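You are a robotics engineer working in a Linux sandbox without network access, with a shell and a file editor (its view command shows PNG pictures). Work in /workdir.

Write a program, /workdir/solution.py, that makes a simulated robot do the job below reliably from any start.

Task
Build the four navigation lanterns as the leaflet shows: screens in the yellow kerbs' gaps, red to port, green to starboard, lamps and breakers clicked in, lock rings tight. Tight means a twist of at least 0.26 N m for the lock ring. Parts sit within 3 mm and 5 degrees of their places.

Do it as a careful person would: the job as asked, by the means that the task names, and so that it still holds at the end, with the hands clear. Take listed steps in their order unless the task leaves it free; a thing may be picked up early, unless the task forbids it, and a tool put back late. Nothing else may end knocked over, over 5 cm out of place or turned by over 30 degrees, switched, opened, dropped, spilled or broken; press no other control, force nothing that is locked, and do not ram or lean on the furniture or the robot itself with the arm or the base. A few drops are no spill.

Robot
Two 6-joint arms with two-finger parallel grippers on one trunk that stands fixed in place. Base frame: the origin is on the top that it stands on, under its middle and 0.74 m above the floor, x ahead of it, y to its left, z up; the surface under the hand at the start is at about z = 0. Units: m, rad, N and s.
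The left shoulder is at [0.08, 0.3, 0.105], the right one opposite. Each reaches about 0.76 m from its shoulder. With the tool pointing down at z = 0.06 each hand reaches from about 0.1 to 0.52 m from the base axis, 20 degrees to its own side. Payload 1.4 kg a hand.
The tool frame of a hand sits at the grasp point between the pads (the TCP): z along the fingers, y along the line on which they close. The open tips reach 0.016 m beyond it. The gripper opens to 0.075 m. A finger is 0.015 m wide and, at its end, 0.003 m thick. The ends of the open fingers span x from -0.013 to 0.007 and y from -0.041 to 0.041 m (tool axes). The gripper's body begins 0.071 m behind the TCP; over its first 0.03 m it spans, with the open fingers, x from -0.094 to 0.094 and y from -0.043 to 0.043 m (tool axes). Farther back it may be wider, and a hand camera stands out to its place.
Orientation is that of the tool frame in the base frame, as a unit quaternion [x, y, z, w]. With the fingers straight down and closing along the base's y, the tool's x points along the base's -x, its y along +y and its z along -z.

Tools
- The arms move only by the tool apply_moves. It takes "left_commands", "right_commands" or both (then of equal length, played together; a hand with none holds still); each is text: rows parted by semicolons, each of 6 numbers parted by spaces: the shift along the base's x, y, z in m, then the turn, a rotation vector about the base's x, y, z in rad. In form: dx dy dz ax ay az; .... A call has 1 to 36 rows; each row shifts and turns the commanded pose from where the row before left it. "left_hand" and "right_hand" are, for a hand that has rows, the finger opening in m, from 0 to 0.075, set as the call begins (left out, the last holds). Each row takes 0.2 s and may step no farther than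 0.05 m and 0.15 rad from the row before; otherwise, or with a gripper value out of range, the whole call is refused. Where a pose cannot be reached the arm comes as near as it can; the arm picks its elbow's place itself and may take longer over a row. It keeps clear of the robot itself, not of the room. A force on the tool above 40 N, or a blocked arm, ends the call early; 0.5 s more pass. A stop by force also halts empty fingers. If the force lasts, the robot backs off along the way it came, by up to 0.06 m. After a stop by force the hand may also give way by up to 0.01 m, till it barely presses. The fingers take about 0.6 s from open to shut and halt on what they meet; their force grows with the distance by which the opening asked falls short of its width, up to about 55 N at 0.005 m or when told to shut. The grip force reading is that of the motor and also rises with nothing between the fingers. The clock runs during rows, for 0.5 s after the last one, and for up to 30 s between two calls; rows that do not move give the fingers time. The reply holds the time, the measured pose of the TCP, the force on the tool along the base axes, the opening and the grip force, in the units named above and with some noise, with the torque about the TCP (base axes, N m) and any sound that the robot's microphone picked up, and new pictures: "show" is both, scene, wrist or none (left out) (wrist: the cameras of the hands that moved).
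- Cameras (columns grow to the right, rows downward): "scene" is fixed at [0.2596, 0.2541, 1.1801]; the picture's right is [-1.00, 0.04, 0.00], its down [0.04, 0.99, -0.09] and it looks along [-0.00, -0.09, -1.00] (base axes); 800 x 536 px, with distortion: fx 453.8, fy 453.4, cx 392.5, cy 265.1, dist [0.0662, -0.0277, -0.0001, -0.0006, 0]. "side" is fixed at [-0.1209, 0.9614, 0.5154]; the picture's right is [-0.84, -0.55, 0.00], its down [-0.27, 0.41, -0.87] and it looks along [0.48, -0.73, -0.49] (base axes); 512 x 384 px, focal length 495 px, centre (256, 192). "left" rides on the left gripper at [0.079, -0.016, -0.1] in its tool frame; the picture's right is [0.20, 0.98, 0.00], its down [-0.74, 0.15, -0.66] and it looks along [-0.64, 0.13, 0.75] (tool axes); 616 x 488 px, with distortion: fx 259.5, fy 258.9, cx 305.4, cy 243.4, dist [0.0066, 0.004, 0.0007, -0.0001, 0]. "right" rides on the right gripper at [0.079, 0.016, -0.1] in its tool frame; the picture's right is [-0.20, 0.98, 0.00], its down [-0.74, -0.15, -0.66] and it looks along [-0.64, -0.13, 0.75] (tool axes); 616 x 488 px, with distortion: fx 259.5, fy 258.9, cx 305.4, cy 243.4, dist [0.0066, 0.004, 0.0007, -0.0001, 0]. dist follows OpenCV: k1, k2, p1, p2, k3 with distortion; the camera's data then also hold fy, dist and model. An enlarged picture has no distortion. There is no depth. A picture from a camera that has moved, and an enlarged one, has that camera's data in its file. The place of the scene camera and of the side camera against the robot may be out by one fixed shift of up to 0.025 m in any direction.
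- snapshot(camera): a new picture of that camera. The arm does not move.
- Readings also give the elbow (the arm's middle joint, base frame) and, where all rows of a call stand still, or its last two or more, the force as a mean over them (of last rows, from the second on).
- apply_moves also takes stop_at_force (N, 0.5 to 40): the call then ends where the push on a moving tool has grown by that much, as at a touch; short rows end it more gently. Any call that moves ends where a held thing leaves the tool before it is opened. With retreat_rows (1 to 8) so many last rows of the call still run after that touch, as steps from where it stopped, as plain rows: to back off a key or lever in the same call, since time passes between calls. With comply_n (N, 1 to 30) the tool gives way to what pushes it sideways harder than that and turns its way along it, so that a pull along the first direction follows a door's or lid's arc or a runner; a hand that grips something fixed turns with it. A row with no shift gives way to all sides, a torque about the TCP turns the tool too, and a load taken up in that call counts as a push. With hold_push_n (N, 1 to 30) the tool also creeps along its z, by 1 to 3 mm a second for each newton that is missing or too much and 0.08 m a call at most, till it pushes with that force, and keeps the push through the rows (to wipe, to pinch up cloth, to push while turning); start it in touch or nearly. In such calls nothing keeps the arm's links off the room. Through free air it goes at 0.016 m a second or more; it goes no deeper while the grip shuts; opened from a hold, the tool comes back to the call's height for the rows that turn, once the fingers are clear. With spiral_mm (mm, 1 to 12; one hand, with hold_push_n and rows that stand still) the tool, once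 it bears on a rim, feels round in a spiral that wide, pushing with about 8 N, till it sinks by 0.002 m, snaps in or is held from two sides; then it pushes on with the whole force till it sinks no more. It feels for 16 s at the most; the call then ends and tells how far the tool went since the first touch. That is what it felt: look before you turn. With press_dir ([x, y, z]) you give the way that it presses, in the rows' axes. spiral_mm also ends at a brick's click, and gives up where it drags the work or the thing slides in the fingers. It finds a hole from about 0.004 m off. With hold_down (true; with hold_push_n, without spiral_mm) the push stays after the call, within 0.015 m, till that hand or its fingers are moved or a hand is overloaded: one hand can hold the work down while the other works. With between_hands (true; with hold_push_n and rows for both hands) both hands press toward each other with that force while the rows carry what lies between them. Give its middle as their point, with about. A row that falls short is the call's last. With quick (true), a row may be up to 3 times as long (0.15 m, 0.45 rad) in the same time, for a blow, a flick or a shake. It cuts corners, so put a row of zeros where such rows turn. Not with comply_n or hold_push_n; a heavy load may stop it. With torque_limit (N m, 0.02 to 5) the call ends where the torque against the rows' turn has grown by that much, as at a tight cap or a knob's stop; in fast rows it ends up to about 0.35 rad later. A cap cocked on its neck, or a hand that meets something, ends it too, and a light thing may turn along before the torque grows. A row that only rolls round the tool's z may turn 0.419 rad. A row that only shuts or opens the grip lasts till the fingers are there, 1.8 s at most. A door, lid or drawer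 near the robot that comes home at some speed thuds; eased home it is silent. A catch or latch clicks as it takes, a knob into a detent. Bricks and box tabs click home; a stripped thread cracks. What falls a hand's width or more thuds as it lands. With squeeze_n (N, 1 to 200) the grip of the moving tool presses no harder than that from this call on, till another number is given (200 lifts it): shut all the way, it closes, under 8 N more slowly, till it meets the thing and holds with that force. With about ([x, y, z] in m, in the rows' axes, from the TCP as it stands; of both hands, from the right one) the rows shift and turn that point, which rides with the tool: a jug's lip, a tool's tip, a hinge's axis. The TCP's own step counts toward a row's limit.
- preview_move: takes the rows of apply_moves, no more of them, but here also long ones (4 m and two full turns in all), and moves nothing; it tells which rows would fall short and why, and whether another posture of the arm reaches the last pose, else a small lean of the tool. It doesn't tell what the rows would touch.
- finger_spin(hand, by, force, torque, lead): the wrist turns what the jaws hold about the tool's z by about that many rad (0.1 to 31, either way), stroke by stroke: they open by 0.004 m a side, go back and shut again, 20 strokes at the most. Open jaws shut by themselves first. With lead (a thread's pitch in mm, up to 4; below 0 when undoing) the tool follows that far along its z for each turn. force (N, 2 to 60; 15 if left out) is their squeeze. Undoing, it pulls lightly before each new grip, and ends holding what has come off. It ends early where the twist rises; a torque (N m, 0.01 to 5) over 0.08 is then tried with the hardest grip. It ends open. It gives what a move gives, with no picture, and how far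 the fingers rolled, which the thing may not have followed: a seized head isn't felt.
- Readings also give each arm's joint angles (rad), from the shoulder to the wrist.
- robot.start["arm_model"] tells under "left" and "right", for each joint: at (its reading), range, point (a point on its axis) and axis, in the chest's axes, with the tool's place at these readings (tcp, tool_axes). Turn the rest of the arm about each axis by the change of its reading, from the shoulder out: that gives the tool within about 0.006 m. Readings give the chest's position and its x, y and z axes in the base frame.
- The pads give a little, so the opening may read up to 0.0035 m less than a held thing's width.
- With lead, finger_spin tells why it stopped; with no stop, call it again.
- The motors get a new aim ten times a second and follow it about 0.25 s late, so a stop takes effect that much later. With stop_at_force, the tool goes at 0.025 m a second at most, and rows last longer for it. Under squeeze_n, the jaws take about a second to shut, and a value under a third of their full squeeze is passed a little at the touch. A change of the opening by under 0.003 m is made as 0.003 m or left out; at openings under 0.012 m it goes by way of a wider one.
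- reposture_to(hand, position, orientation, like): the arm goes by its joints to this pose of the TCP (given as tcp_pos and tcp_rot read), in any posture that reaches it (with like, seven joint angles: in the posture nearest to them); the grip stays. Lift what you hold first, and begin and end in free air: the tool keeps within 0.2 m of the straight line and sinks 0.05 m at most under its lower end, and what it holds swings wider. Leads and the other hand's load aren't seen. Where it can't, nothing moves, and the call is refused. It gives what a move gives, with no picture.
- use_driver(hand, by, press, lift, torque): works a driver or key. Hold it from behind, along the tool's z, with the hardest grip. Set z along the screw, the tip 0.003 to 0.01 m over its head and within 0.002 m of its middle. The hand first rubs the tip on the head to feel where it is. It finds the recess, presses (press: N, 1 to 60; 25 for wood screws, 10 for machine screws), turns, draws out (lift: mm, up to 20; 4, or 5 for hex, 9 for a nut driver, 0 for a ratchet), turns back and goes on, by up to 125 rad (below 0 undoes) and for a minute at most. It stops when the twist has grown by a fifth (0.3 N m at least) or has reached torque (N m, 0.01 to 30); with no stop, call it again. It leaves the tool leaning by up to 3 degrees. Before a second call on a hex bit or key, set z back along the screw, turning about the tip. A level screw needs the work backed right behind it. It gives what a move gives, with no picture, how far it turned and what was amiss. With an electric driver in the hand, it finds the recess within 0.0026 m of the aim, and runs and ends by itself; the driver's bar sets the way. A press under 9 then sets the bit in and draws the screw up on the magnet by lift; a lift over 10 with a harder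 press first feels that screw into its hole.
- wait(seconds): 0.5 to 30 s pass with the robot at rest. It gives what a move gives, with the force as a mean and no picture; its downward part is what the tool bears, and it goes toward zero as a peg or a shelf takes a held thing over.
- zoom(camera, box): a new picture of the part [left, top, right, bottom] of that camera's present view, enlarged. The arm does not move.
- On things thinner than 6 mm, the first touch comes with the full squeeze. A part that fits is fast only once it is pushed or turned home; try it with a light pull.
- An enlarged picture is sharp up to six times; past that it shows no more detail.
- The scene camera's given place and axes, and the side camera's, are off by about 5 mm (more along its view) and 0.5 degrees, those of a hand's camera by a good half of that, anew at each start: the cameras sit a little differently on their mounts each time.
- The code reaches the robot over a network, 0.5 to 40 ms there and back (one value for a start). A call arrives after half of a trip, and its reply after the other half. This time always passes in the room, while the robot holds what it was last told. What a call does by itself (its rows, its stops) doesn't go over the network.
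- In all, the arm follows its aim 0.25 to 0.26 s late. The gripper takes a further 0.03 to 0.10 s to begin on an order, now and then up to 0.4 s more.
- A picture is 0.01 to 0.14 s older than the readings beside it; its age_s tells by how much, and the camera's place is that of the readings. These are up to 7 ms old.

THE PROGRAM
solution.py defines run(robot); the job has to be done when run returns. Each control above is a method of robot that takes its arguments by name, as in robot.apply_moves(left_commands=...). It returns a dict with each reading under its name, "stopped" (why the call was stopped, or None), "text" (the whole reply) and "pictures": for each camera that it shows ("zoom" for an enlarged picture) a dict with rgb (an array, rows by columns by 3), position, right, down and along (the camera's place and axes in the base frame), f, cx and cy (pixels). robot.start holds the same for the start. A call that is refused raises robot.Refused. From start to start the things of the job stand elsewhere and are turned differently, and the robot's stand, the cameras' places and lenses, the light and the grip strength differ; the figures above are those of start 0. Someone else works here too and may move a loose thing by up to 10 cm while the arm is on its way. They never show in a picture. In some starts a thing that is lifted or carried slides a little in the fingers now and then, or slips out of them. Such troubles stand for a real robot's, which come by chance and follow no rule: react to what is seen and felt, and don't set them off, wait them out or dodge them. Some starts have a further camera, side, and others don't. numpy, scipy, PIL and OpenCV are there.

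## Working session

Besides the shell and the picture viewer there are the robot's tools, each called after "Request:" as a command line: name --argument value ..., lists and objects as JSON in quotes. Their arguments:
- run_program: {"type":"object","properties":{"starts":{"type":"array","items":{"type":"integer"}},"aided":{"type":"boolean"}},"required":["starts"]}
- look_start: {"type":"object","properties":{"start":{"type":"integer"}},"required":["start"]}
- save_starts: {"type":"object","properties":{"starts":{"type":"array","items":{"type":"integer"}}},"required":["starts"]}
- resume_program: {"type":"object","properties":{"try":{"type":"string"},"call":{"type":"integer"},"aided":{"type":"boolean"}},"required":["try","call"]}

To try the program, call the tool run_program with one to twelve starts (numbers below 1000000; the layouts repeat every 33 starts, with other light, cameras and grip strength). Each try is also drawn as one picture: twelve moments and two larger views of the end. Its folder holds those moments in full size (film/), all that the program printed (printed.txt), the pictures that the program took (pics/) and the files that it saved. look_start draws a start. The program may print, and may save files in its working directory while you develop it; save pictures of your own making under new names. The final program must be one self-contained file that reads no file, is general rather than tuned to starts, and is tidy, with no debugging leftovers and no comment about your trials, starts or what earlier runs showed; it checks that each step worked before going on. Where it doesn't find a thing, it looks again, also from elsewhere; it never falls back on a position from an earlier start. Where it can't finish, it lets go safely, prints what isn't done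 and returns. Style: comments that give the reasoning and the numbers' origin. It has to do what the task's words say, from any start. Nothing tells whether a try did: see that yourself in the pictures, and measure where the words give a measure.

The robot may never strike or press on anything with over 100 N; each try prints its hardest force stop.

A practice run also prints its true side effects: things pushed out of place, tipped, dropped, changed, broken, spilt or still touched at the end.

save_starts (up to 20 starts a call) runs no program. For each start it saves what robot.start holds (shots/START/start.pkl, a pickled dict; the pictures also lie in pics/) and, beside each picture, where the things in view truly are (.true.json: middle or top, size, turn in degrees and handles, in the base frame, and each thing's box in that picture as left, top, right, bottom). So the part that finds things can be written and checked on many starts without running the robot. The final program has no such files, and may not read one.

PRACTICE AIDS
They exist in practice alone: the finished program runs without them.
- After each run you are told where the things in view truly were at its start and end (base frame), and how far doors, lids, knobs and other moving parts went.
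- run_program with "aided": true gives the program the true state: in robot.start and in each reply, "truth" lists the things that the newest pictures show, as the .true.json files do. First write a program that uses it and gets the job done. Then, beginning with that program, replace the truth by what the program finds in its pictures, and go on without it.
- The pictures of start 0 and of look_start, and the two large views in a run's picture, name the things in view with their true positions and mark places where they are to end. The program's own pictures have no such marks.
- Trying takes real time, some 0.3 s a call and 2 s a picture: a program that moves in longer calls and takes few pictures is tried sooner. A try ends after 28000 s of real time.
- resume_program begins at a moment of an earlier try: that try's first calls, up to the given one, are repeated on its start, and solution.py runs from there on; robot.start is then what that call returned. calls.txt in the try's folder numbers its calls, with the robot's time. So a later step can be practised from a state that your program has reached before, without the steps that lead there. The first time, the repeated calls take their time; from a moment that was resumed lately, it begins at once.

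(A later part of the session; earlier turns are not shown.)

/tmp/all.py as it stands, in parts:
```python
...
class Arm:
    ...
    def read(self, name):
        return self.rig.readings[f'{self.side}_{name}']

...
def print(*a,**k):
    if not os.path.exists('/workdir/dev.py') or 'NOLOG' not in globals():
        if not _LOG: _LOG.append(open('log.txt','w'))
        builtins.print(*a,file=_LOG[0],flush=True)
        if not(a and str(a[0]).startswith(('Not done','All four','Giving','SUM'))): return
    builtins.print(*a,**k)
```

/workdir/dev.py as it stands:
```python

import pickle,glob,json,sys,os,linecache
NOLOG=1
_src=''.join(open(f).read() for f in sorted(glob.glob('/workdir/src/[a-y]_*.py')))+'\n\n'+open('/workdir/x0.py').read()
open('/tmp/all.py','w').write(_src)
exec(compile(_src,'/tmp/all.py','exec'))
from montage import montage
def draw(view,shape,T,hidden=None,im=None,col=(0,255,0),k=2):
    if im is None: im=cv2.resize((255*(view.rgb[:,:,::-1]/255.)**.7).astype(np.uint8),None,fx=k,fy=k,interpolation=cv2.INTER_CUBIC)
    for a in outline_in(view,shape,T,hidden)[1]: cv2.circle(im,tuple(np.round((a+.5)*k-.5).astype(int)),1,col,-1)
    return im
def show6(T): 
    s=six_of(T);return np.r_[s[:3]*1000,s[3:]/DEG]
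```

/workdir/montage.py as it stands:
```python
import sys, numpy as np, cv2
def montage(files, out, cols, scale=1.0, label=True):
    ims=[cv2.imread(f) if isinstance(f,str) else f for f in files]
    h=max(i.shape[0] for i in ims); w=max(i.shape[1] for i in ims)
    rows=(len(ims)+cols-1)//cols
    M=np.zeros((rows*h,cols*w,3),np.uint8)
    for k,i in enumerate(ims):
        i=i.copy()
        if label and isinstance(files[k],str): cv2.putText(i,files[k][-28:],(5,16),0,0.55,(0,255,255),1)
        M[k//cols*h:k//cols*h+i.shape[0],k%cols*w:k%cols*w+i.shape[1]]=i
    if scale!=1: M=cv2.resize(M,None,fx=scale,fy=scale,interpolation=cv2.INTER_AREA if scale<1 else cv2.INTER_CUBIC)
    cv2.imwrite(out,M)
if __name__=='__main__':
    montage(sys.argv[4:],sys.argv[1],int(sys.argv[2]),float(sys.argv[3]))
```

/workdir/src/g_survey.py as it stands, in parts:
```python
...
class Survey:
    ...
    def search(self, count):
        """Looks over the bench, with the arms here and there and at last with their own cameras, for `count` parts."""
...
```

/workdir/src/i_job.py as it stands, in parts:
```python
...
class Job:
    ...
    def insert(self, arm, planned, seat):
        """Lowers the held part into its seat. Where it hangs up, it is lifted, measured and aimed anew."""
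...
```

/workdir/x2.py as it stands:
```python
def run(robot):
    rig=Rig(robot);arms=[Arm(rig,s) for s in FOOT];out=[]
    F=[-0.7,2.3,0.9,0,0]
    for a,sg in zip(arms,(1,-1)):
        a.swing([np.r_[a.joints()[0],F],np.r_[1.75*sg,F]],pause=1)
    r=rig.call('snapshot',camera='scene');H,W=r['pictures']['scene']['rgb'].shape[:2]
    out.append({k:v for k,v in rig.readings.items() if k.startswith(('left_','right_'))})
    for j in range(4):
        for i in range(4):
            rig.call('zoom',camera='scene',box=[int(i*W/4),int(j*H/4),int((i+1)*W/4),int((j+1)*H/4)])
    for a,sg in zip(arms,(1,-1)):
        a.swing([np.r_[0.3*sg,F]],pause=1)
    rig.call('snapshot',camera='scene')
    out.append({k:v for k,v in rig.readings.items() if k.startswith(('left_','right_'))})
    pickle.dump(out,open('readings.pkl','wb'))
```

View /workdir/tmp/m.png

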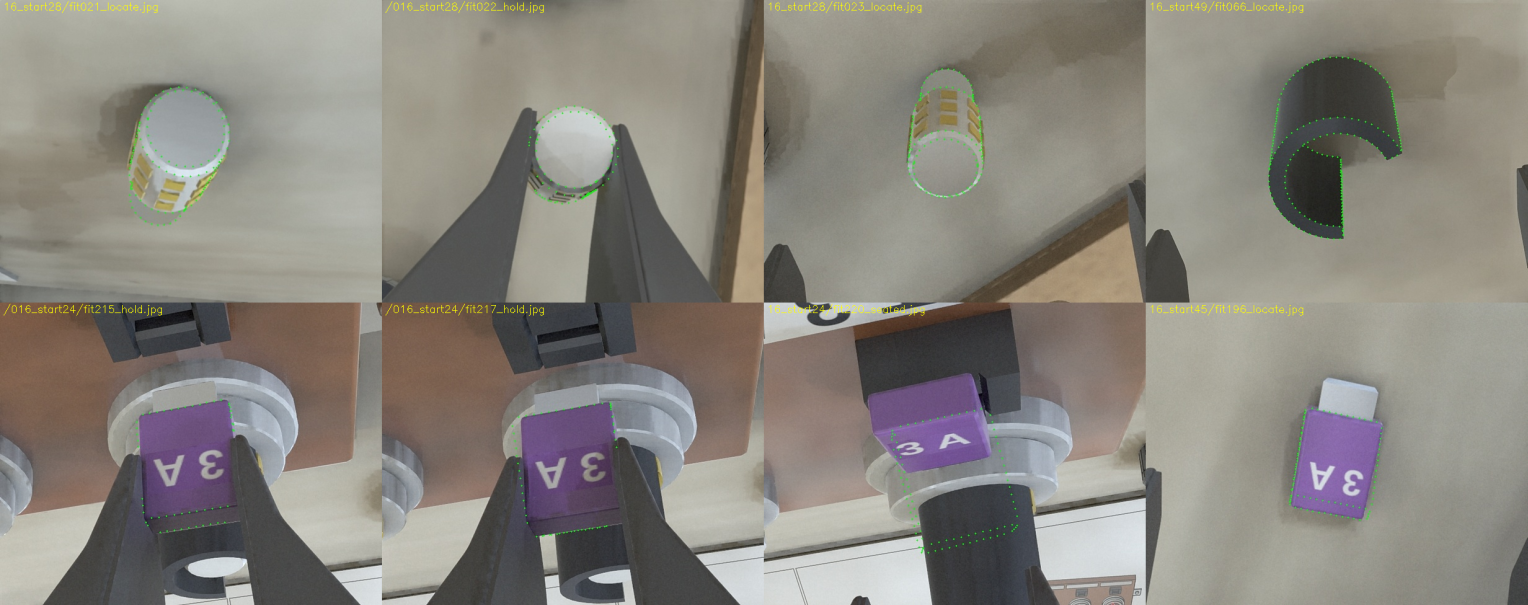

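```bash
cd /workdir && cat > t22.py <<'EOF'
import re,sys,glob
run=sys.argv[1]
for d in sorted(glob.glob(f'runs/{run}_start*'),key=lambda d:int(d.split('start')[1])):
    out=[];cur=None
    for l in open(d+'/log.txt'):
        if l.startswith('=='): name=l.split(' t=')[0][3:].split();cur=[name[0][:3]+'.'+name[-1][:2],0,'']
        elif l.startswith('   over'): cur[1]+=1
        elif l.startswith('   seated') and cur[1]: out.append(f'{cur[0]}{cur[1]}');cur[1]=0
        elif 'does not go in' in l: out.append(f'{cur[0]}X')
    print(d.split('start')[1],*[o for o in out if not o.endswith(('a1','c1','e1','i1','r1'))])
EOF
python t22.py 016; python - <<'EOF'
import sys; sys.path.insert(0,'/workdir')
import cv2
from montage import montage
R='/workdir/runs/016_start24/'
montage([R+f for f in ('fit067_locate.jpg','fit068_hold.jpg','fit070_hold.jpg','fit115_sight.jpg' if 0 else 'fit116_seated.jpg','fit102_hold.jpg','fit105_seated.jpg')],'/workdir/tmp/m.png',3,0.85)
EOF
```

```text
24 por.la2 ste.scX sta.sc4 ste.sc4 por.br2
25 mas.la2 por.sc2 por.le2 mas.leX mas.le3 ste.ri2 por.brX por.br7
26 por.la2 mas.sc7 por.br2 mas.br6 ste.br4
27 por.sc4 ste.sc2 por.le6 por.brX mas.br6 por.br11
28 por.sc3 ste.br3
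29 sta.la2 por.sc4 ste.ri2 por.br3 ste.br5
30 ste.sc6 sta.sc8 mas.le2 mas.br6
31
32 mas.sc2 mas.le2 sta.le2 ste.ri5 por.brX mas.brX ste.brX
38 por.la2 por.le2 mas.le2 mas.ri4 ste.br2 sta.br3
45 mas.sc2 ste.sc3 sta.sc4 mas.le2 sta.le2 mas.ri3
49 por.sc4 por.br3 ste.br2 sta.br11
```

View /workdir/tmp/m.png

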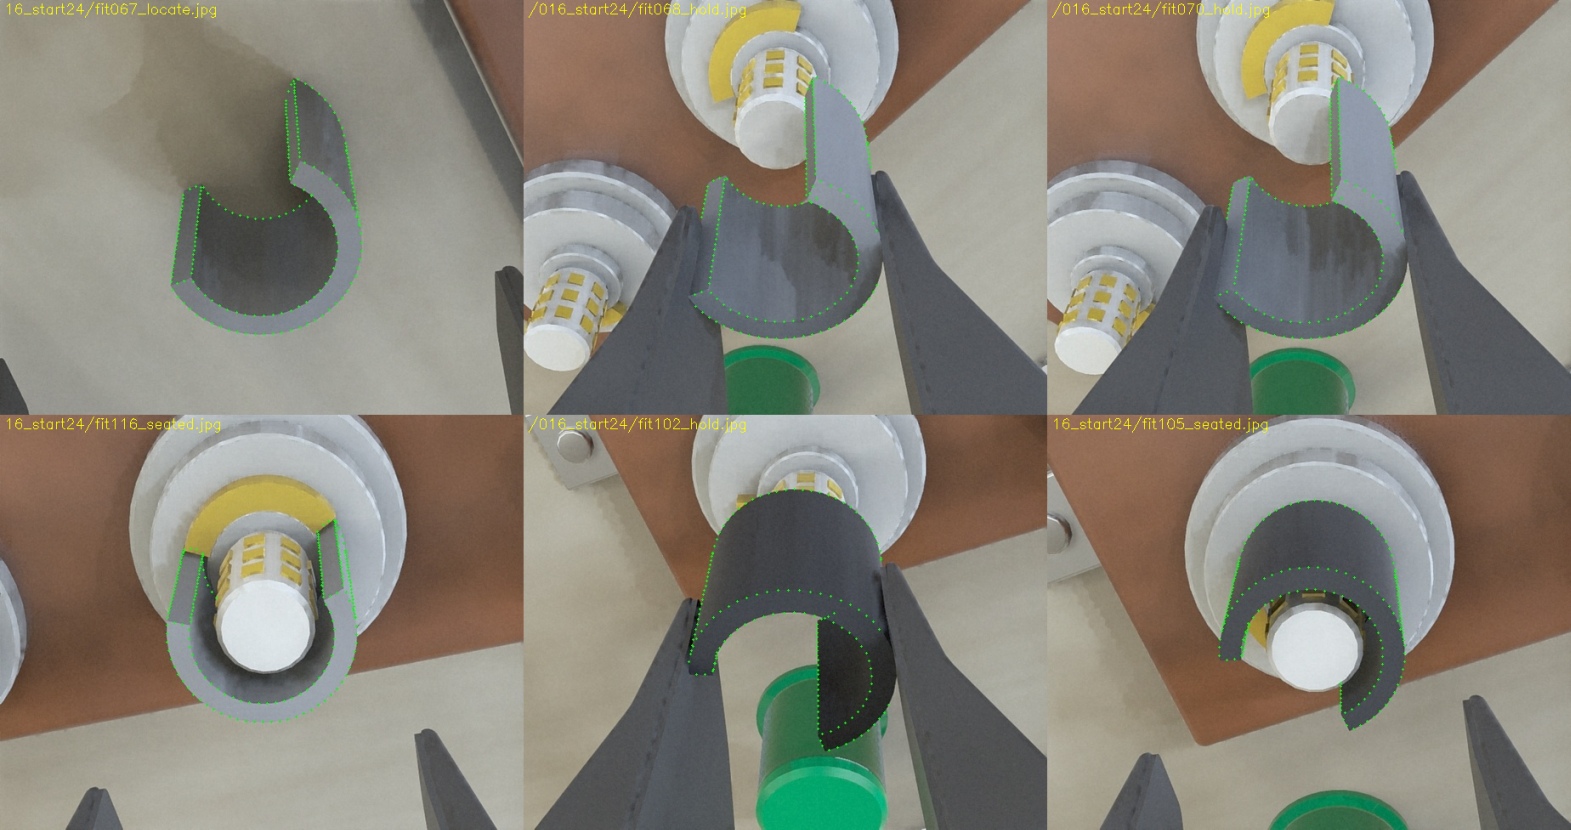

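```bash
cd /workdir && f(){ echo "## $1"; sed -n "$2" runs/016_start$1/log.txt | cut -c1-150; }; f 29 '94,102p;480,487p'; f 30 '43,45p;99,104p;244,249p'; f 45 '523,529p;321,325p;462,465p'; f 28 '381,385p'; f 32 '394,399p'; python - <<'EOF'
import re,glob
for d in sorted(glob.glob('/workdir/runs/016_start*')):
    out=[];cur=None
    for l in open(d+'/log.txt'):
        m=re.match(r"   \w+ breaker .*?\[\('(.)', (\d+), (\d+), (\d+)",l)
        if m: cur=[f'{m[1]}{m[3]}/{m[4]}:'];out.append(cur)
        elif l.startswith('=='): cur=None
        elif cur and l.startswith('   down'): cur.append(re.findall(r'-?\d+\.\d',l)[3])
    print(d[-2:],*[' '.join(o[:8]) +' |' for o in out if len(o)>1])
EOF
```

```text
## 29
   seated #43 c244 0.76 124 [-1.1 -1.3  3.3  0.6 -1.3 -0.0] [0.49, 0.76]
   press 12 [-2.4 -0.8 -0.7 -0.6  0.5 -0.2] [-0.1, -0.8, 10.4]
   !! c251 heard: snap
   press 16 [-2.2 -0.7 -2.0 -0.5  0.7 -0.0] [-4.5, -3.7, 11.6]
== starboard lamp t=534
   white lamp 0.63 [105.5 374.3   8.6] [('L', 35, 55, 18, 1.6, 23.5, 180, 7), ('R', 0, 0, 18, 0.0, 7.1, 331, -86)]
   locate #44 c257 0.61 124 [ 1.7 -0.4  0.3  0.0 -0.0  7.2] 
   !! c258 left hand out of reach, approached as far as the arm can: row 1 (row 1: the arm would meet the robot's body; short by 0.001 m and 0.122 rad
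starboard lamp: the left arm stopped: out of reach
   press 16 [ -3.6  -7.9 -28.7  -3.4   1.9  -0.2] [0.8, 0.2, 10.9]
   press 20 [ -3.6  -8.1 -29.6  -3.3   1.8  -0.2] [0.5, 1.1, 14.8]
   press 24 [ -5.7  -7.5 -30.6  -3.1   2.2   0.2] [1.7, 0.3, 19.1]
   press 28 [ -6.2  -9.0 -32.9  -3.5   2.4   0.2] [0.1, -2.5, 24.1]
   press 32 [ -5.9  -9.8 -34.8  -3.6   2.9   0.2] [-0.6, -1.5, 27.0]
   press 36 [ -7.4 -10.2 -40.2  -4.0   3.1   0.3] [-3.4, -7.6, 27.0]
   !! c1007 stopped in row 1 (right hand): the arm was blocked (hand on something outside); the commanded pose is now the measured one
port breaker: the right arm stopped: stopped in row 1 (right hand): the arm was blocked (hand on something outside); the commanded pose is now the mea
## 30
== masthead lamp t=227
   white lamp 0.76 [  78.9 -129.7    8.6] [('R', 45, 45, 18, 0.0, 14.0, 100, -118), ('R', 0, 0, 18, 0.0, 7.4, 340, -213)]
masthead lamp: the right arm has no free way there
   press 16 [-2.0 -1.1 -1.5 -0.2  0.9 -0.3] [2.0, 1.2, 14.0]
== stern lamp t=467
   white lamp 0.76 [  78.9 -129.7    8.6] [('R', 45, 45, 18, 0.0, 34.0, 115, -118), ('R', 0, 0, 18, 0.0, 7.5, 340, -303)]
   locate #45 c253 0.47 135 [-0.0 -3.3  0.1 -0.3  0.3 -4.9] 
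   !! c256 right hand out of reach, approached as far as the arm can: row 1 (row 1: the arm would meet the robot's body; short by 0.003 m and 0.0 rad)
stern lamp: the right arm stopped: out of reach
   sight #107 c580 0.81 95 [ 0.3 -0.2  0.3  0.0  0.0  0.0] 
   over [-0.1 -0.1  0.5 -0.1 -0.0  0.0]
   down 28.0 [-0.5 -0.4 29.0 -0.1 -0.0  0.0] [0.3, 0.4, 0.9]
   down -3.0 [ 0.9  0.4  0.7  0.4 -0.4 -0.1] [0.4, 0.7, 1.7]
   sight #108 c589 0.74 43 [-0.7  0.5 -0.1 -0.1  0.0  0.1] 
port lens: the right hand does not make out the bar
## 45
== masthead lock ring t=1256
   black lock ring 0.96 [492.4 549.9   7.0] [('L', 0, 0, 58, 0.0, 9.2, 338, 201)]
   locate #126 c708 0.69 296 [-1.5 -1.9  0.6  1.0  0.2 -0.3] 
   at grip [ 4.6  1.3  7.8  0.5 -0.9  0.0]
masthead lock ring: the fingers came down on something at the black lock ring
   seated #153 c1010 0.55 184 [-1.2 -0.3  2.1  0.3 -1.8  0.0] [0.55, 0.56]
== stern lock ring t=1712
   black lock ring 0.93 [615.4 448.1   7.0] [('L', 35, 35, 58, 0.0, 12.8, 339, 111)]
stern lock ring: the left arm has no free way there
   hold #177 c1153 0.91 50 [-0.5 -0.0  0.5 -0.1  2.0  0.1] [0.91, 0.91, 0.84, 0.84, 0.68, 0.84]
   sight #178 c1155 0.9 236 [-0.0 -0.6 -0.0  0.0  0.0 -0.0] 
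   over [-1.5  6.1 -0.6  0.3  0.5  0.7]
   down -3.0 [-1.5  6.8  6.8  0.3 -0.3  0.8] [-2.6, 0.1, 12.0]
   hold #179 c1162 0.86 53 [-0.7 -0.0 -1.5  0.1 20.8 -0.4] [0.86, 0.86, 0.89, 0.84, 0.76, 0.86]
   !! c1163 left hand out of reach, approached as far as the arm can: row 2 (row 2: the arm would meet the robot's body; short by 0.002 m and 0.122 ra
port breaker: the left arm stopped: out of reach
## 28
   sight #207 c1122 0.83 295 [ 0.2 -1.3  0.3 -0.1  0.1 -0.3] 
   seated #208 c1123 0.75 181 [-0.7 -0.5  1.9 -1.4  0.2 -0.0] [0.75, 0.74]
== stern lock ring t=2063
   black lock ring 0.95 [ 79.0 103.9   7.0] [('R', 0, 0, 58, 0.0, 9.7, 342, -307)]
stern lock ring: the right arm has no free way there
## 32
   down -3.0 [ 1.4 -0.1  1.1 -0.1 -0.1 -0.1] [0.3, 0.0, 3.3]
   sight #137 c839 0.81 253 [-0.1  0.8  0.1  0.1  0.1  0.2] 
   seated #138 c840 0.72 170 [-0.5  0.6  2.8  1.3 -0.3 -0.0] [0.72, 0.7]
   stroke 4.8 left 14 [405.0 285.0]
   sight #139 c842 0.9 175 [ 0.8  0.3 -0.4  0.1  0.2  0.2] 
stern lock ring: the fingers came down on something
24 R8/20: -1.6 | R20/8: -0.5 | R33/8: -0.6 | R24/20: 6.2 0.1 |
25 R0/8: 7.8 8.5 9.3 9.9 9.3 8.8 9.3 | R0/8: 3.0 | R14/20: -0.1 | R14/20: 7.2 6.9 6.7 6.8 6.6 6.8 2.1 |
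26 R0/8: 7.3 1.7 | R0/8: 6.4 7.7 7.2 8.5 8.5 0.5 | R0/8: 6.1 8.0 8.4 2.1 | R0/8: -0.6 |
27 R0/8: 7.2 9.6 10.1 10.4 10.5 10.2 9.0 | R6/8: 4.5 5.3 4.7 6.7 6.2 0.0 | R0/8: 3.5 | R6/8: 5.0 6.4 5.8 6.4 5.9 4.7 5.5 |
28 R0/8: -0.1 | R0/20: -0.6 | R0/8: 6.1 4.5 -0.5 | R0/8: -0.9 |
29 R24/8: 5.8 5.0 3.4 | R8/20: -0.9 | R0/8: 6.0 4.7 4.2 5.7 3.2 | R0/8: 0.1 |
30 R0/8: 0.5 | R0/8: 4.0 6.3 6.3 7.8 6.0 0.9 | R14/20: -0.7 | R6/8: -0.8 |
31 R0/20: 1.2 | R0/20: -1.2 | R0/20: 2.0 | R0/20: -1.4 |
32 L6/8: 6.4 5.7 5.9 6.1 6.0 6.2 6.6 | L0/8: 7.4 7.0 7.1 7.1 7.2 7.3 7.2 | L24/8: 6.6 7.0 6.2 6.7 6.7 6.3 6.2 | R8/20: 3.6 |
38 R0/8: 0.0 | R0/8: -0.6 | R0/8: 6.8 -1.0 | R0/8: 8.3 8.3 1.6 |
45 L24/20: 6.8 6.7 6.8 6.9 7.1 6.6 7.3 | L8/8: 0.3 | R8/20: 0.6 | R0/8: 2.5 |
49 R0/8: 5.9 4.5 3.8 | R0/8: -0.5 | R0/20: 5.5 -1.3 | R0/20: 5.4 5.0 7.9 5.6 4.9 4.9 5.8 |
```

```bash
cd /workdir && python - <<'EOF'
import re,glob,numpy as np
for d in sorted(glob.glob('/workdir/runs/016_start*')):
    v=np.array([[float(x) for x in re.findall(r'-?\d+\.\d',l)[:3]] for l in open(d+'/log.txt') if l.startswith('   over')])
    print(d[-2:],''.join(str(min(9,int(np.linalg.norm(a)))) for a in v))
EOF
sed -n '/== port breaker/,/not go in/p' runs/016_start32/log.txt | head -24 | cut -c1-130;  sed -n '460,500p' runs/016_start29/log.txt | grep -v press| cut -c1-130
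```

```text
24 12010100010000000100000012002020
25 0000131000010100002000110020021433023354575666911001100
26 00111010000000100010000122322233220
27 000101010103111010000010011000121010000010000000200
28 01000101001011011000
29 0001010000111130100001219012121
30 01002001001110100010001100130200111010
31 0010
32 002000000000001000110203444556668899999999999999999999999995
38 12001211000010210110001010010
45 0000002100101000002010222355556766001
49 2107605110101000000010011002
== port breaker t=1631
   purple breaker 0.87 [ 199.8 -106.2   22.0] [('L', 6, 6, 8, 0.0, 9.3, 281, 374)]
   locate #153 c974 0.96 94 [-0.5  1.0  0.3  0.0  0.1  2.3] 
   at grip [-1.3  8.7 -4.0  1.3  0.3  0.1]
   gripped 7.2 of 8.0 45.6
   hold #154 c982 1.0 8 [-1.1 -0.2  0.5  0.2  3.2 -0.1] [1.0, 1.0, 0.76, 1.0, 0.2, 0.48]
   sight #155 c984 0.81 154 [ 1.9  0.0 -0.2 -0.0  0.0 -0.1] 
   over [-1.4  3.4 -0.4  0.1  0.2  0.1]
   down -3.0 [-1.2  3.5  6.4 -0.1 -0.2  0.0] [1.5, 0.7, 10.0]
   hold #156 c991 1.0 8 [-0.2 -0.1  0.1 -0.0 -0.0  0.4] [1.0, 1.0, 1.0, 0.58, 0.17, 0.45]
   sight #157 c993 0.84 147 [-0.1  0.1  0.4 -0.1  0.1  0.0] 
   over [-2.0  4.4 -0.6 -0.1  0.3 -0.1]
   down -3.0 [-2.3  3.9  5.7 -0.0  0.1 -0.2] [2.0, 0.2, 10.3]
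   hold #158 c1000 1.0 8 [-0.1  0.0  0.2  0.0 -0.0 -0.3] [1.0, 1.0, 1.0, 0.5, 0.24, 0.51]
   sight #159 c1002 0.86 143 [-0.1  0.3 -0.4 -0.1 -0.0  0.0] 
   over [-1.9  4.4 -0.5 -0.1  0.4  0.0]
   down -3.0 [-2.1  4.1  5.9 -0.0  0.0 -0.2] [2.0, 2.0, 10.6]
   hold #160 c1009 1.0 7 [-0.0  0.0 -0.0  0.0  0.0 -0.3] [1.0, 1.0, 1.0, 0.54, 0.18, 0.49]
   sight #161 c1011 0.83 141 [ 0.3  0.1  0.1 -0.1  0.1  0.0] 
   over [-2.1  3.6 -0.9 -0.3  0.4 -0.3]
   down -3.0 [-1.2  4.4  6.1 -0.0  0.0 -0.3] [2.3, 1.0, 9.7]
   hold #162 c1018 1.0 7 [-0.0 -0.0  0.0  0.0  0.1 -0.2] [1.0, 1.0, 1.0, 0.62, 0.17, 0.56]
   sight #163 c1020 0.79 159 [-0.0 -0.2  0.0 -0.0  0.0  0.1] 
   over [-2.1  5.2 -1.2 -0.3  0.5 -0.3]
== port breaker t=1596
   purple breaker 0.82 [ 301.5 -278.1   22.0] [('R', 24, 24, 8, 0.0, 11.5, 273, 183)]
   locate #134 c958 0.89 94 [-0.5 -2.9  1.9 -0.2 -0.1 -1.9] 
   at grip [-0.5  0.8  0.4 -0.1 -0.1 -0.1]
   gripped 7.2 of 8.0 45.9
   hold #135 c965 0.84 51 [-0.1 -0.2  2.5  0.2  7.0  1.0] [0.74, 0.76, 0.82, 0.74, 0.82, 0.84]
   sight #136 c967 0.85 144 [ 1.4 -0.6 -0.5  0.0  0.0 -0.2] 
   over [-0.1 -0.1  1.1  0.3  0.2  0.0]
   down -3.0 [ 0.9  0.1  5.8  0.5 -0.4 -0.3] [2.0, 2.0, 2.3]
   hold #137 c974 0.87 52 [-0.0 -0.0 -0.0 -0.3 -0.2  0.3] [0.87, 0.87, 0.81, 0.85, 0.82, 0.62]
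   sight #138 c976 0.88 142 [-0.0  0.0 -0.2 -0.0  0.0 -0.0] 
   over [-1.6  1.0  2.3  0.2 -0.2 -0.2]
   down -3.0 [ 0.5  0.3  5.0  0.4 -0.1 -0.3] [0.0, 1.0, 3.2]
   hold #139 c983 0.87 51 [-0.0  0.0  0.0 -0.1  0.0  0.0] [0.87, 0.87, 0.84, 0.86, 0.81, 0.64]
   sight #140 c985 0.87 148 [-0.2  0.0  0.4  0.1  0.0  0.1] 
   over [-0.2 -0.6 -1.7 -0.1  0.4 -0.0]
   down -3.0 [-1.1 -0.6  3.4  0.4 -0.2 -0.3] [2.1, 0.8, 2.4]
   sight #141 c994 0.89 141 [ 0.2 -0.2 -0.1 -0.0  0.0 -0.1] 
   seated #142 c995 0.31 93 [-0.7 -0.6 -1.2  2.6  0.9  6.9] [0.31, 0.19]
   !! c1007 stopped in row 1 (right hand): the arm was blocked (hand on something outside); the commanded pose is now the measured
port breaker: the right arm stopped: stopped in row 1 (right hand): the arm was blocked (hand on something outside); the commanded
== masthead breaker t=1673
   red breaker 0.84 [ 325.1 -239.8   22.0] [('R', 8, 8, 20, 0.0, 8.9, 273, 93)]
   locate #143 c1011 0.73 93 [-2.2 -0.5 -0.3  0.2  0.1 -3.9] 
   at grip [ 0.8 -1.0  0.2  0.4 -0.1 -0.6]
   gripped 19.2 of 20.0 35.0
   hold #144 c1019 0.9 72 [ 1.5  0.1 -0.6  0.0  0.6 -0.5] [0.9, 0.89, 0.65, 0.58, 0.15, 0.56]
   sight #145 c1021 0.79 318 [ 2.0  0.2 -0.3 -0.1 -0.1 -0.2] 
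   over [  0.9  -1.5 -15.7  -0.2  -0.0  -0.1]
   down -3.0 [ 0.4 -0.8 -0.9 -0.2 -1.2 -0.3] [0.6, 4.4, 8.7]
   sight #146 c1030 0.79 327 [-0.0 -0.5  0.7  0.0  0.2  0.0] 
   seated #147 c1031 0.66 80 [-0.1 -0.6 -0.8  2.4 -1.6 -3.1] [0.66, 0.43]
   sight #148 c1033 0.82 361 [ 1.6  0.1 -0.2 -0.1 -0.0 -0.1] 
   !! c1039 heard: snap
```

```bash
cd /workdir && python - <<'EOF'
import sys,re; sys.path.insert(0,'/workdir')
from montage import montage
F=[]
for s,k in((26,0),(26,1),(27,0),(27,1),(29,0),(30,1),(38,3),(49,3)):
    L=open(f'/workdir/runs/016_start{s}/log.txt').read().split('\n== ')
    B=[b for b in L if 'breaker t=' in b[:40] and 'hold' in b][k]
    F.append(f'/workdir/runs/016_start{s}/fit{int(re.search(r"hold #(\d+)",B)[1]):03d}_hold.jpg')
montage(F,'/workdir/tmp/m.png',4,0.65)
EOF
```

```text
(no output)
```

View /workdir/tmp/m.png

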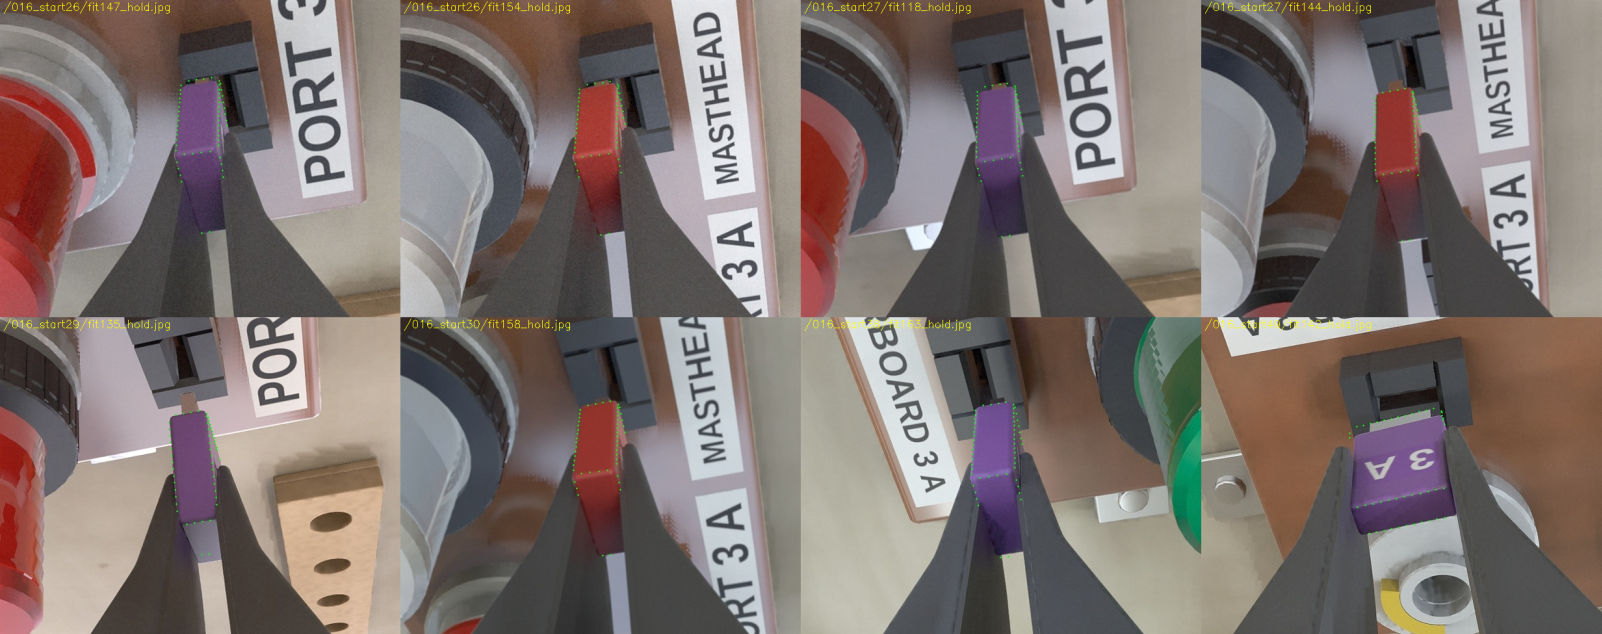

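```bash
cd /workdir && python - <<'EOF'
import re,glob
for d in sorted(glob.glob('/workdir/runs/016_start*')):
    out=[];cur=None
    for l in open(d+'/log.txt'):
        if l.startswith('=='): n=l.split(' t=')[0][3:].split();cur=[n[0][:3]+'.'+n[-1][:2]];out.append(cur)
        elif l.startswith('   over'): cur.append(None)
        elif l.startswith('   down'): cur[-1]=re.findall(r'-?\d+\.\d',l)[3]
    print(d[-2:],*[' '.join(map(str,o[:7])) +' |' for o in out if len(o)>2 and o[0][-2:] in('le','ri','la')])
EOF
grep -n "lens" runs/016_start25/log.txt | head; 
```

```text
24 por.la 13.5 1.2 |
25 mas.la 10.2 1.6 | por.le 35.9 1.0 | mas.le 36.0 36.1 36.1 36.4 36.0 36.3 | mas.le 35.7 35.9 0.1 | ste.ri 42.7 0.1 |
26 por.la 14.9 1.7 |
27 por.le 36.6 36.4 33.1 36.4 36.2 0.7 |
28
29 sta.la 9.7 1.8 | ste.ri 44.5 1.3 |
30 por.le 33.8 0.7 | mas.le 32.9 0.4 |
31
32 mas.le 35.2 0.5 | sta.le 4.9 0.4 | ste.ri 40.5 40.5 43.7 44.3 1.1 |
38 por.la 13.6 1.3 | por.le 4.8 0.4 | mas.le 35.8 0.3 | mas.ri 4.1 4.7 4.3 1.5 |
45 mas.le 32.5 0.4 | sta.le 32.9 -0.2 | mas.ri 41.7 41.1 0.0 |
49
189:== port lens t=840
190:   red lens 0.91 [ 432.5 -246.6   25.0] [('R', 6, 6, 42, 0.0, 7.7, 329, -4)]
205:== masthead lens t=885
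206:   clear lens 0.98 [174.8 -75.0  25.0] [('R', 6, 6, 42, 0.0, 7.0, 329, -94)]
259:masthead lens: the part does not go in
262:== stern lens t=1060
263:   clear lens 1.00 [149.6 -73.6  25.0] [('R', 0, 0, 42, 0.0, 7.2, 329, -184)]
274:== starboard lens t=1088
275:   green lens 0.96 [ 426.9 -369.5   25.0] [('R', 6, 6, 42, 0.0, 7.0, 328, -274)]
286:== masthead lens t=1116
```

```bash
cd /workdir && for d in runs/00[1-9]_* runs/01[01]_*; do echo "$d $(wc -l < $d/printed.txt) $(grep -c snap $d/printed.txt)"; done | awk '$3>0'; grep -n "press\|snap" x1.py x2.py x4.py exp.py | cut -c1-170 | head -20
```

```text
runs/009_start0 66 1
runs/011_start0 153 2
x1.py:19:    def press(arm,T,F,F0=0):
x1.py:39:            t=press(arm,P,F,max(F-3,0));st(arm,P,F,t)
x1.py:41:        t=press(arm,P,3,F);st(arm,P,'eased',t);arm.follow([raised(P,.03)]);part.built=True;truth(rig,part.kind.name,seat[:3,3])
x2.py:6:    r=rig.call('snapshot',camera='scene');H,W=r['pictures']['scene']['rgb'].shape[:2]
x2.py:13:    rig.call('snapshot',camera='scene')
```

```bash
cd /workdir && cut -c1-170 runs/009_start0/printed.txt | sed -n '22,52p'; grep -n "def run" -A45 runs/009_start0/solution.py | grep -n "squeeze\|set_fingers\|press\|push" | cut -c1-200
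```

```text
   -16 [ -0.91 -12.31  26.51  -0.32   0.66   0.12] [2.7, -1.3, 15.9] [0.03, 0.14, -0.02] 0.0054 []
   -20 [ -0.88 -12.24  26.8   -0.26   0.99   0.13] [3.1, 0.2, 18.4] [0.09, 0.25, 0.04] 0.0054 []
   -24 [ -0.86 -12.26  27.16  -0.22   1.22   0.02] [1.9, -0.1, 21.6] [0.13, 0.31, 0.02] 0.0054 []
   -28 [ -0.66 -12.16  27.8   -0.09   1.3    0.13] [1.7, 0.3, 21.1] [0.06, 0.36, 0.05] 0.0054 []
   -32 [ -0.56 -12.17  28.23  -0.07   1.42   0.14] [1.6, 0.2, 25.2] [0.07, 0.36, 0.02] 0.0054 []
   -36 [  0.41 -12.56  29.01  -0.09   1.31   0.13] [1.6, 1.6, 25.1] [0.07, 0.39, 0.05] 0.0054 []
   -40 [  0.83 -12.76  29.57  -0.05   1.53   0.03] [1.1, 0.9, 28.0] [0.07, 0.46, 0.03] 0.0054 []
   -44 [  1.21 -12.78  30.7   -0.02   1.64   0.14] [1.0, 1.4, 29.9] [0.09, 0.4, 0.03] 0.0054 []
   -48 [  1.54 -13.15  32.94  -0.06   1.42   0.14] [0.7, 0.9, 31.5] [0.11, 0.43, 0.04] 0.0054 []
   TRUTH {'name': 'lantern lamp', 'centre': [0.334, 0.18, 0.054], 'yaw': 126.0, 'tilt': 21, 'foot_top_z': [0.03, 0.078]}
red breaker 1 14.0 7.0012081157684944
   3 locate 0.68 93 [ 0.79 -3.21 -0.97 -0.04  0.29 -2.15]
   at grip [ 0.77 -0.36 -4.15 -0.18  0.69 -0.17]
   gripped 0.0189 0.02 37.2 [ 1.45 -0.17 -2.81  0.02  0.54 -0.14]
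   4 hold 0.98 52 [ 0.4  -0.16 -0.5  -0.38  4.09  0.4 ]
      settle [ 1.    0.39  0.32  0.13  0.19 -0.29] [-0.2  -0.03  0.2  -0.2  -0.2  -0.2 ]
   sight [-0.71  0.69  0.51 -0.03 -0.06  0.11] 0.91 647
      settle [ 0.29  0.41 -0.43  0.08  0.25  0.05] [-0.34  0.16 -0.17 -0.   -0.03 -0.32]
      settle [ 0.02 -0.69 -2.77 -0.38  0.03  0.08] [-0.43  0.3  -0.33  0.02  0.2  -0.23]
      settle [-0.62 -0.08 -0.86 -0.14  0.03  0.01] [-0.41  0.46 -0.1  -0.1   0.08 -0.16]
      settle [ 0.03  0.63  1.89  0.18 -0.09  0.18] [-0.34  0.5  -0.02 -0.1   0.04 -0.21]
   push 10 [ 0.27 -0.21 -0.87 -0.94  0.36 -0.02] [-0.4, 2.6, 8.1] [-0.15, 0.11, -0.03] 0.0189 []
   push 14 [ 0.59  0.46 -0.02 -1.88  0.83  0.04] [-1.2, 0.6, 12.6] [-0.1, 0.12, -0.05] 0.0189 []
   push 18 [ 0.9   0.6   0.41 -2.32  1.05 -0.04] [-1.1, 0.2, 17.7] [-0.24, 0.21, -0.08] 0.0189 []
   push 22 [ 1.01  0.53  0.96 -2.64  1.29 -0.22] [-2.5, -2.1, 20.8] [-0.27, 0.2, -0.08] 0.0192 []
   push 26 [ 0.74  0.78  1.75 -3.16  1.87 -0.54] [-3.1, -4.7, 25.0] [-0.31, 0.24, -0.07] 0.0192 []
   push 30 [ 0.28  0.96  6.4  -3.35  2.32 -0.81] [-4.8, -5.2, 26.4] [-0.34, 0.18, -0.18] 0.0192 ['heard: snap']
   after [ 0.39  0.95  6.41 -3.35  2.32 -0.81] [-4.0, -5.9, 26.7] [-0.32, 0.15, -0.14] 0.0192 ['']
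Traceback (most recent call last):
18:1290-    t=safe(arm,[],pause=3,hold_push_n=10,spiral_mm=4,press_dir=[0,0,-1]);st(arm,T,'spiral',t)
29:1301-        t=safe(arm,[],pause=8,hold_push_n=f,press_dir=[0,0,-1]);st(arm,T,f'push {f}',t)
37:1309-    arm.set_fingers(.07);arm.held=None
40:1312-        arm.follow([at(x,z+.001) for x in np.linspace(now,60,18)],pause=1);arm.follow([at(60,z)]);arm.set_fingers(0,30)
```

```bash
cd /workdir && python - <<'EOF'
import re,glob,numpy as np
for d in sorted(glob.glob('/workdir/runs/016_start*')):
    for l in open(d+'/log.txt'):
        if l.startswith('=='): n=l.split(' t=')[0].split()[-1]
        elif l.startswith('   hold'):
            v=np.array([float(x) for x in re.findall(r'-?\d+\.\d+',l)])
            if np.linalg.norm(v[1:4])>4.5 or np.linalg.norm(v[4:7])>9 or v[0]<.5: print(d[-2:],n,l.strip()[5:120])
EOF
```

```text
24 lamp #42 c224 0.67 92 [ 2.9 -1.4 -3.8 -0.4  0.7 -2.7] [0.67, 0.4, 0.48, 0.66, 0.42, 0.66]
24 breaker #200 c1360 0.88 43 [-3.1 -0.1  3.5 -0.3  5.6 -0.4] [0.88, 0.69, 0.57, 0.56, 0.76, 0.57]
24 breaker #217 c1469 0.79 60 [-0.2  0.0 -2.9 -0.1 22.3  1.4] [0.69, 0.69, 0.68, 0.77, 0.68, 0.79]
25 lamp #22 c87 0.61 99 [ 2.9 -0.5 -3.5 -0.3  1.1 -2.6] [0.61, 0.6, 0.54, 0.6, 0.35, 0.3]
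25 lamp #51 c289 0.58 91 [ 3.3 -0.8 -3.3 -0.5  1.2 -3.0] [0.58, 0.54, 0.48, 0.62, 0.26, 0.27]
26 screen #72 c434 0.56 83 [-1.1 -0.1 -0.1 -0.9 13.1  4.6] [0.49, 0.49, 0.3, 0.56, 0.37, 0.52]
26 lens #101 c560 0.89 288 [-0.5 -0.1  5.0 -0.0 -0.0 -0.0] [0.89, 0.89, 0.47, 0.23, 0.44, 0.29]
27 lamp #21 c77 0.6 98 [ 2.5  0.0 -4.0 -0.3  1.0 -2.8] [0.6, 0.61, 0.48, 0.63, 0.32, 0.4]
28 lamp #56 c302 0.57 84 [ 2.2  0.2 -0.5 -0.2 13.4 -2.4] [0.42, 0.47, 0.49, 0.57, 0.23, 0.49]
28 ring #202 c1028 0.84 280 [-0.3 -0.2  5.4 -0.2 -1.0  0.1] [0.84, 0.85, 0.35, 0.24, 0.32, 0.23]
29 lamp #19 c74 0.66 82 [ 1.3  0.1 -0.6  0.0  9.7  2.0] [0.42, 0.36, 0.4, 0.57, 0.27, 0.66]
29 lamp #38 c217 0.59 86 [ 0.6  0.7  0.5 -0.0  9.3  0.2] [0.37, 0.42, 0.37, 0.55, 0.19, 0.59]
29 lamp #46 c269 0.69 109 [-2.4  0.4  5.4  0.1 -2.5 -1.1] [0.6, 0.69, 0.47, 0.46, 0.47, 0.38]
30 screen #62 c373 0.94 109 [ -0.7   0.4   0.2   4.5  -0.7 -10.3] [0.94, 0.74, 0.31, 0.95, 0.2, 0.95]
32 screen #66 c379 0.42 125 [-2.6 -1.2 -7.0 -4.8 19.4 -7.8] [0.36, 0.33, 0.27, 0.39, 0.27, 0.42]
38 lamp #22 c82 0.68 82 [ 0.2 -0.4  1.2  0.0 14.6 -0.6] [0.54, 0.54, 0.42, 0.68, 0.25, 0.55]
38 lamp #31 c139 0.47 89 [-0.8 -0.2 -0.2 -0.5  1.6 -3.8] [0.47, 0.48, 0.47, 0.48, 0.33, 0.49]
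45 lamp #23 c82 0.6 101 [ 3.4 -0.1 -3.4 -0.3  0.8 -3.0] [0.6, 0.58, 0.35, 0.65, 0.22, 0.41]
45 lamp #45 c250 0.63 77 [ 1.1  0.2  1.6  0.1 12.8  1.4] [0.42, 0.47, 0.4, 0.63, 0.24, 0.62]
45 ring #131 c758 0.84 285 [ 0.5 -0.1 10.7  0.2  0.1 -3.5] [0.25, 0.84, 0.35, 0.27, 0.36, 0.19]
45 breaker #179 c1162 0.86 53 [-0.7 -0.0 -1.5  0.1 20.8 -0.4] [0.86, 0.86, 0.89, 0.84, 0.76, 0.86]
49 lamp #22 c90 0.67 92 [ 2.4 -0.3 -4.1 -0.2  0.8 -1.7] [0.67, 0.65, 0.6, 0.66, 0.28, 0.63]
49 breaker #146 c1051 0.73 58 [ 3.5 -0.0 -4.0 -0.2  3.1 -0.3] [0.73, 0.71, 0.48, 0.78, 0.69, 0.76]
49 breaker #148 c1060 0.84 43 [-3.4 -0.0  3.3  0.0 -3.3  0.6] [0.84, 0.45, 0.65, 0.56, 0.51, 0.35]
```

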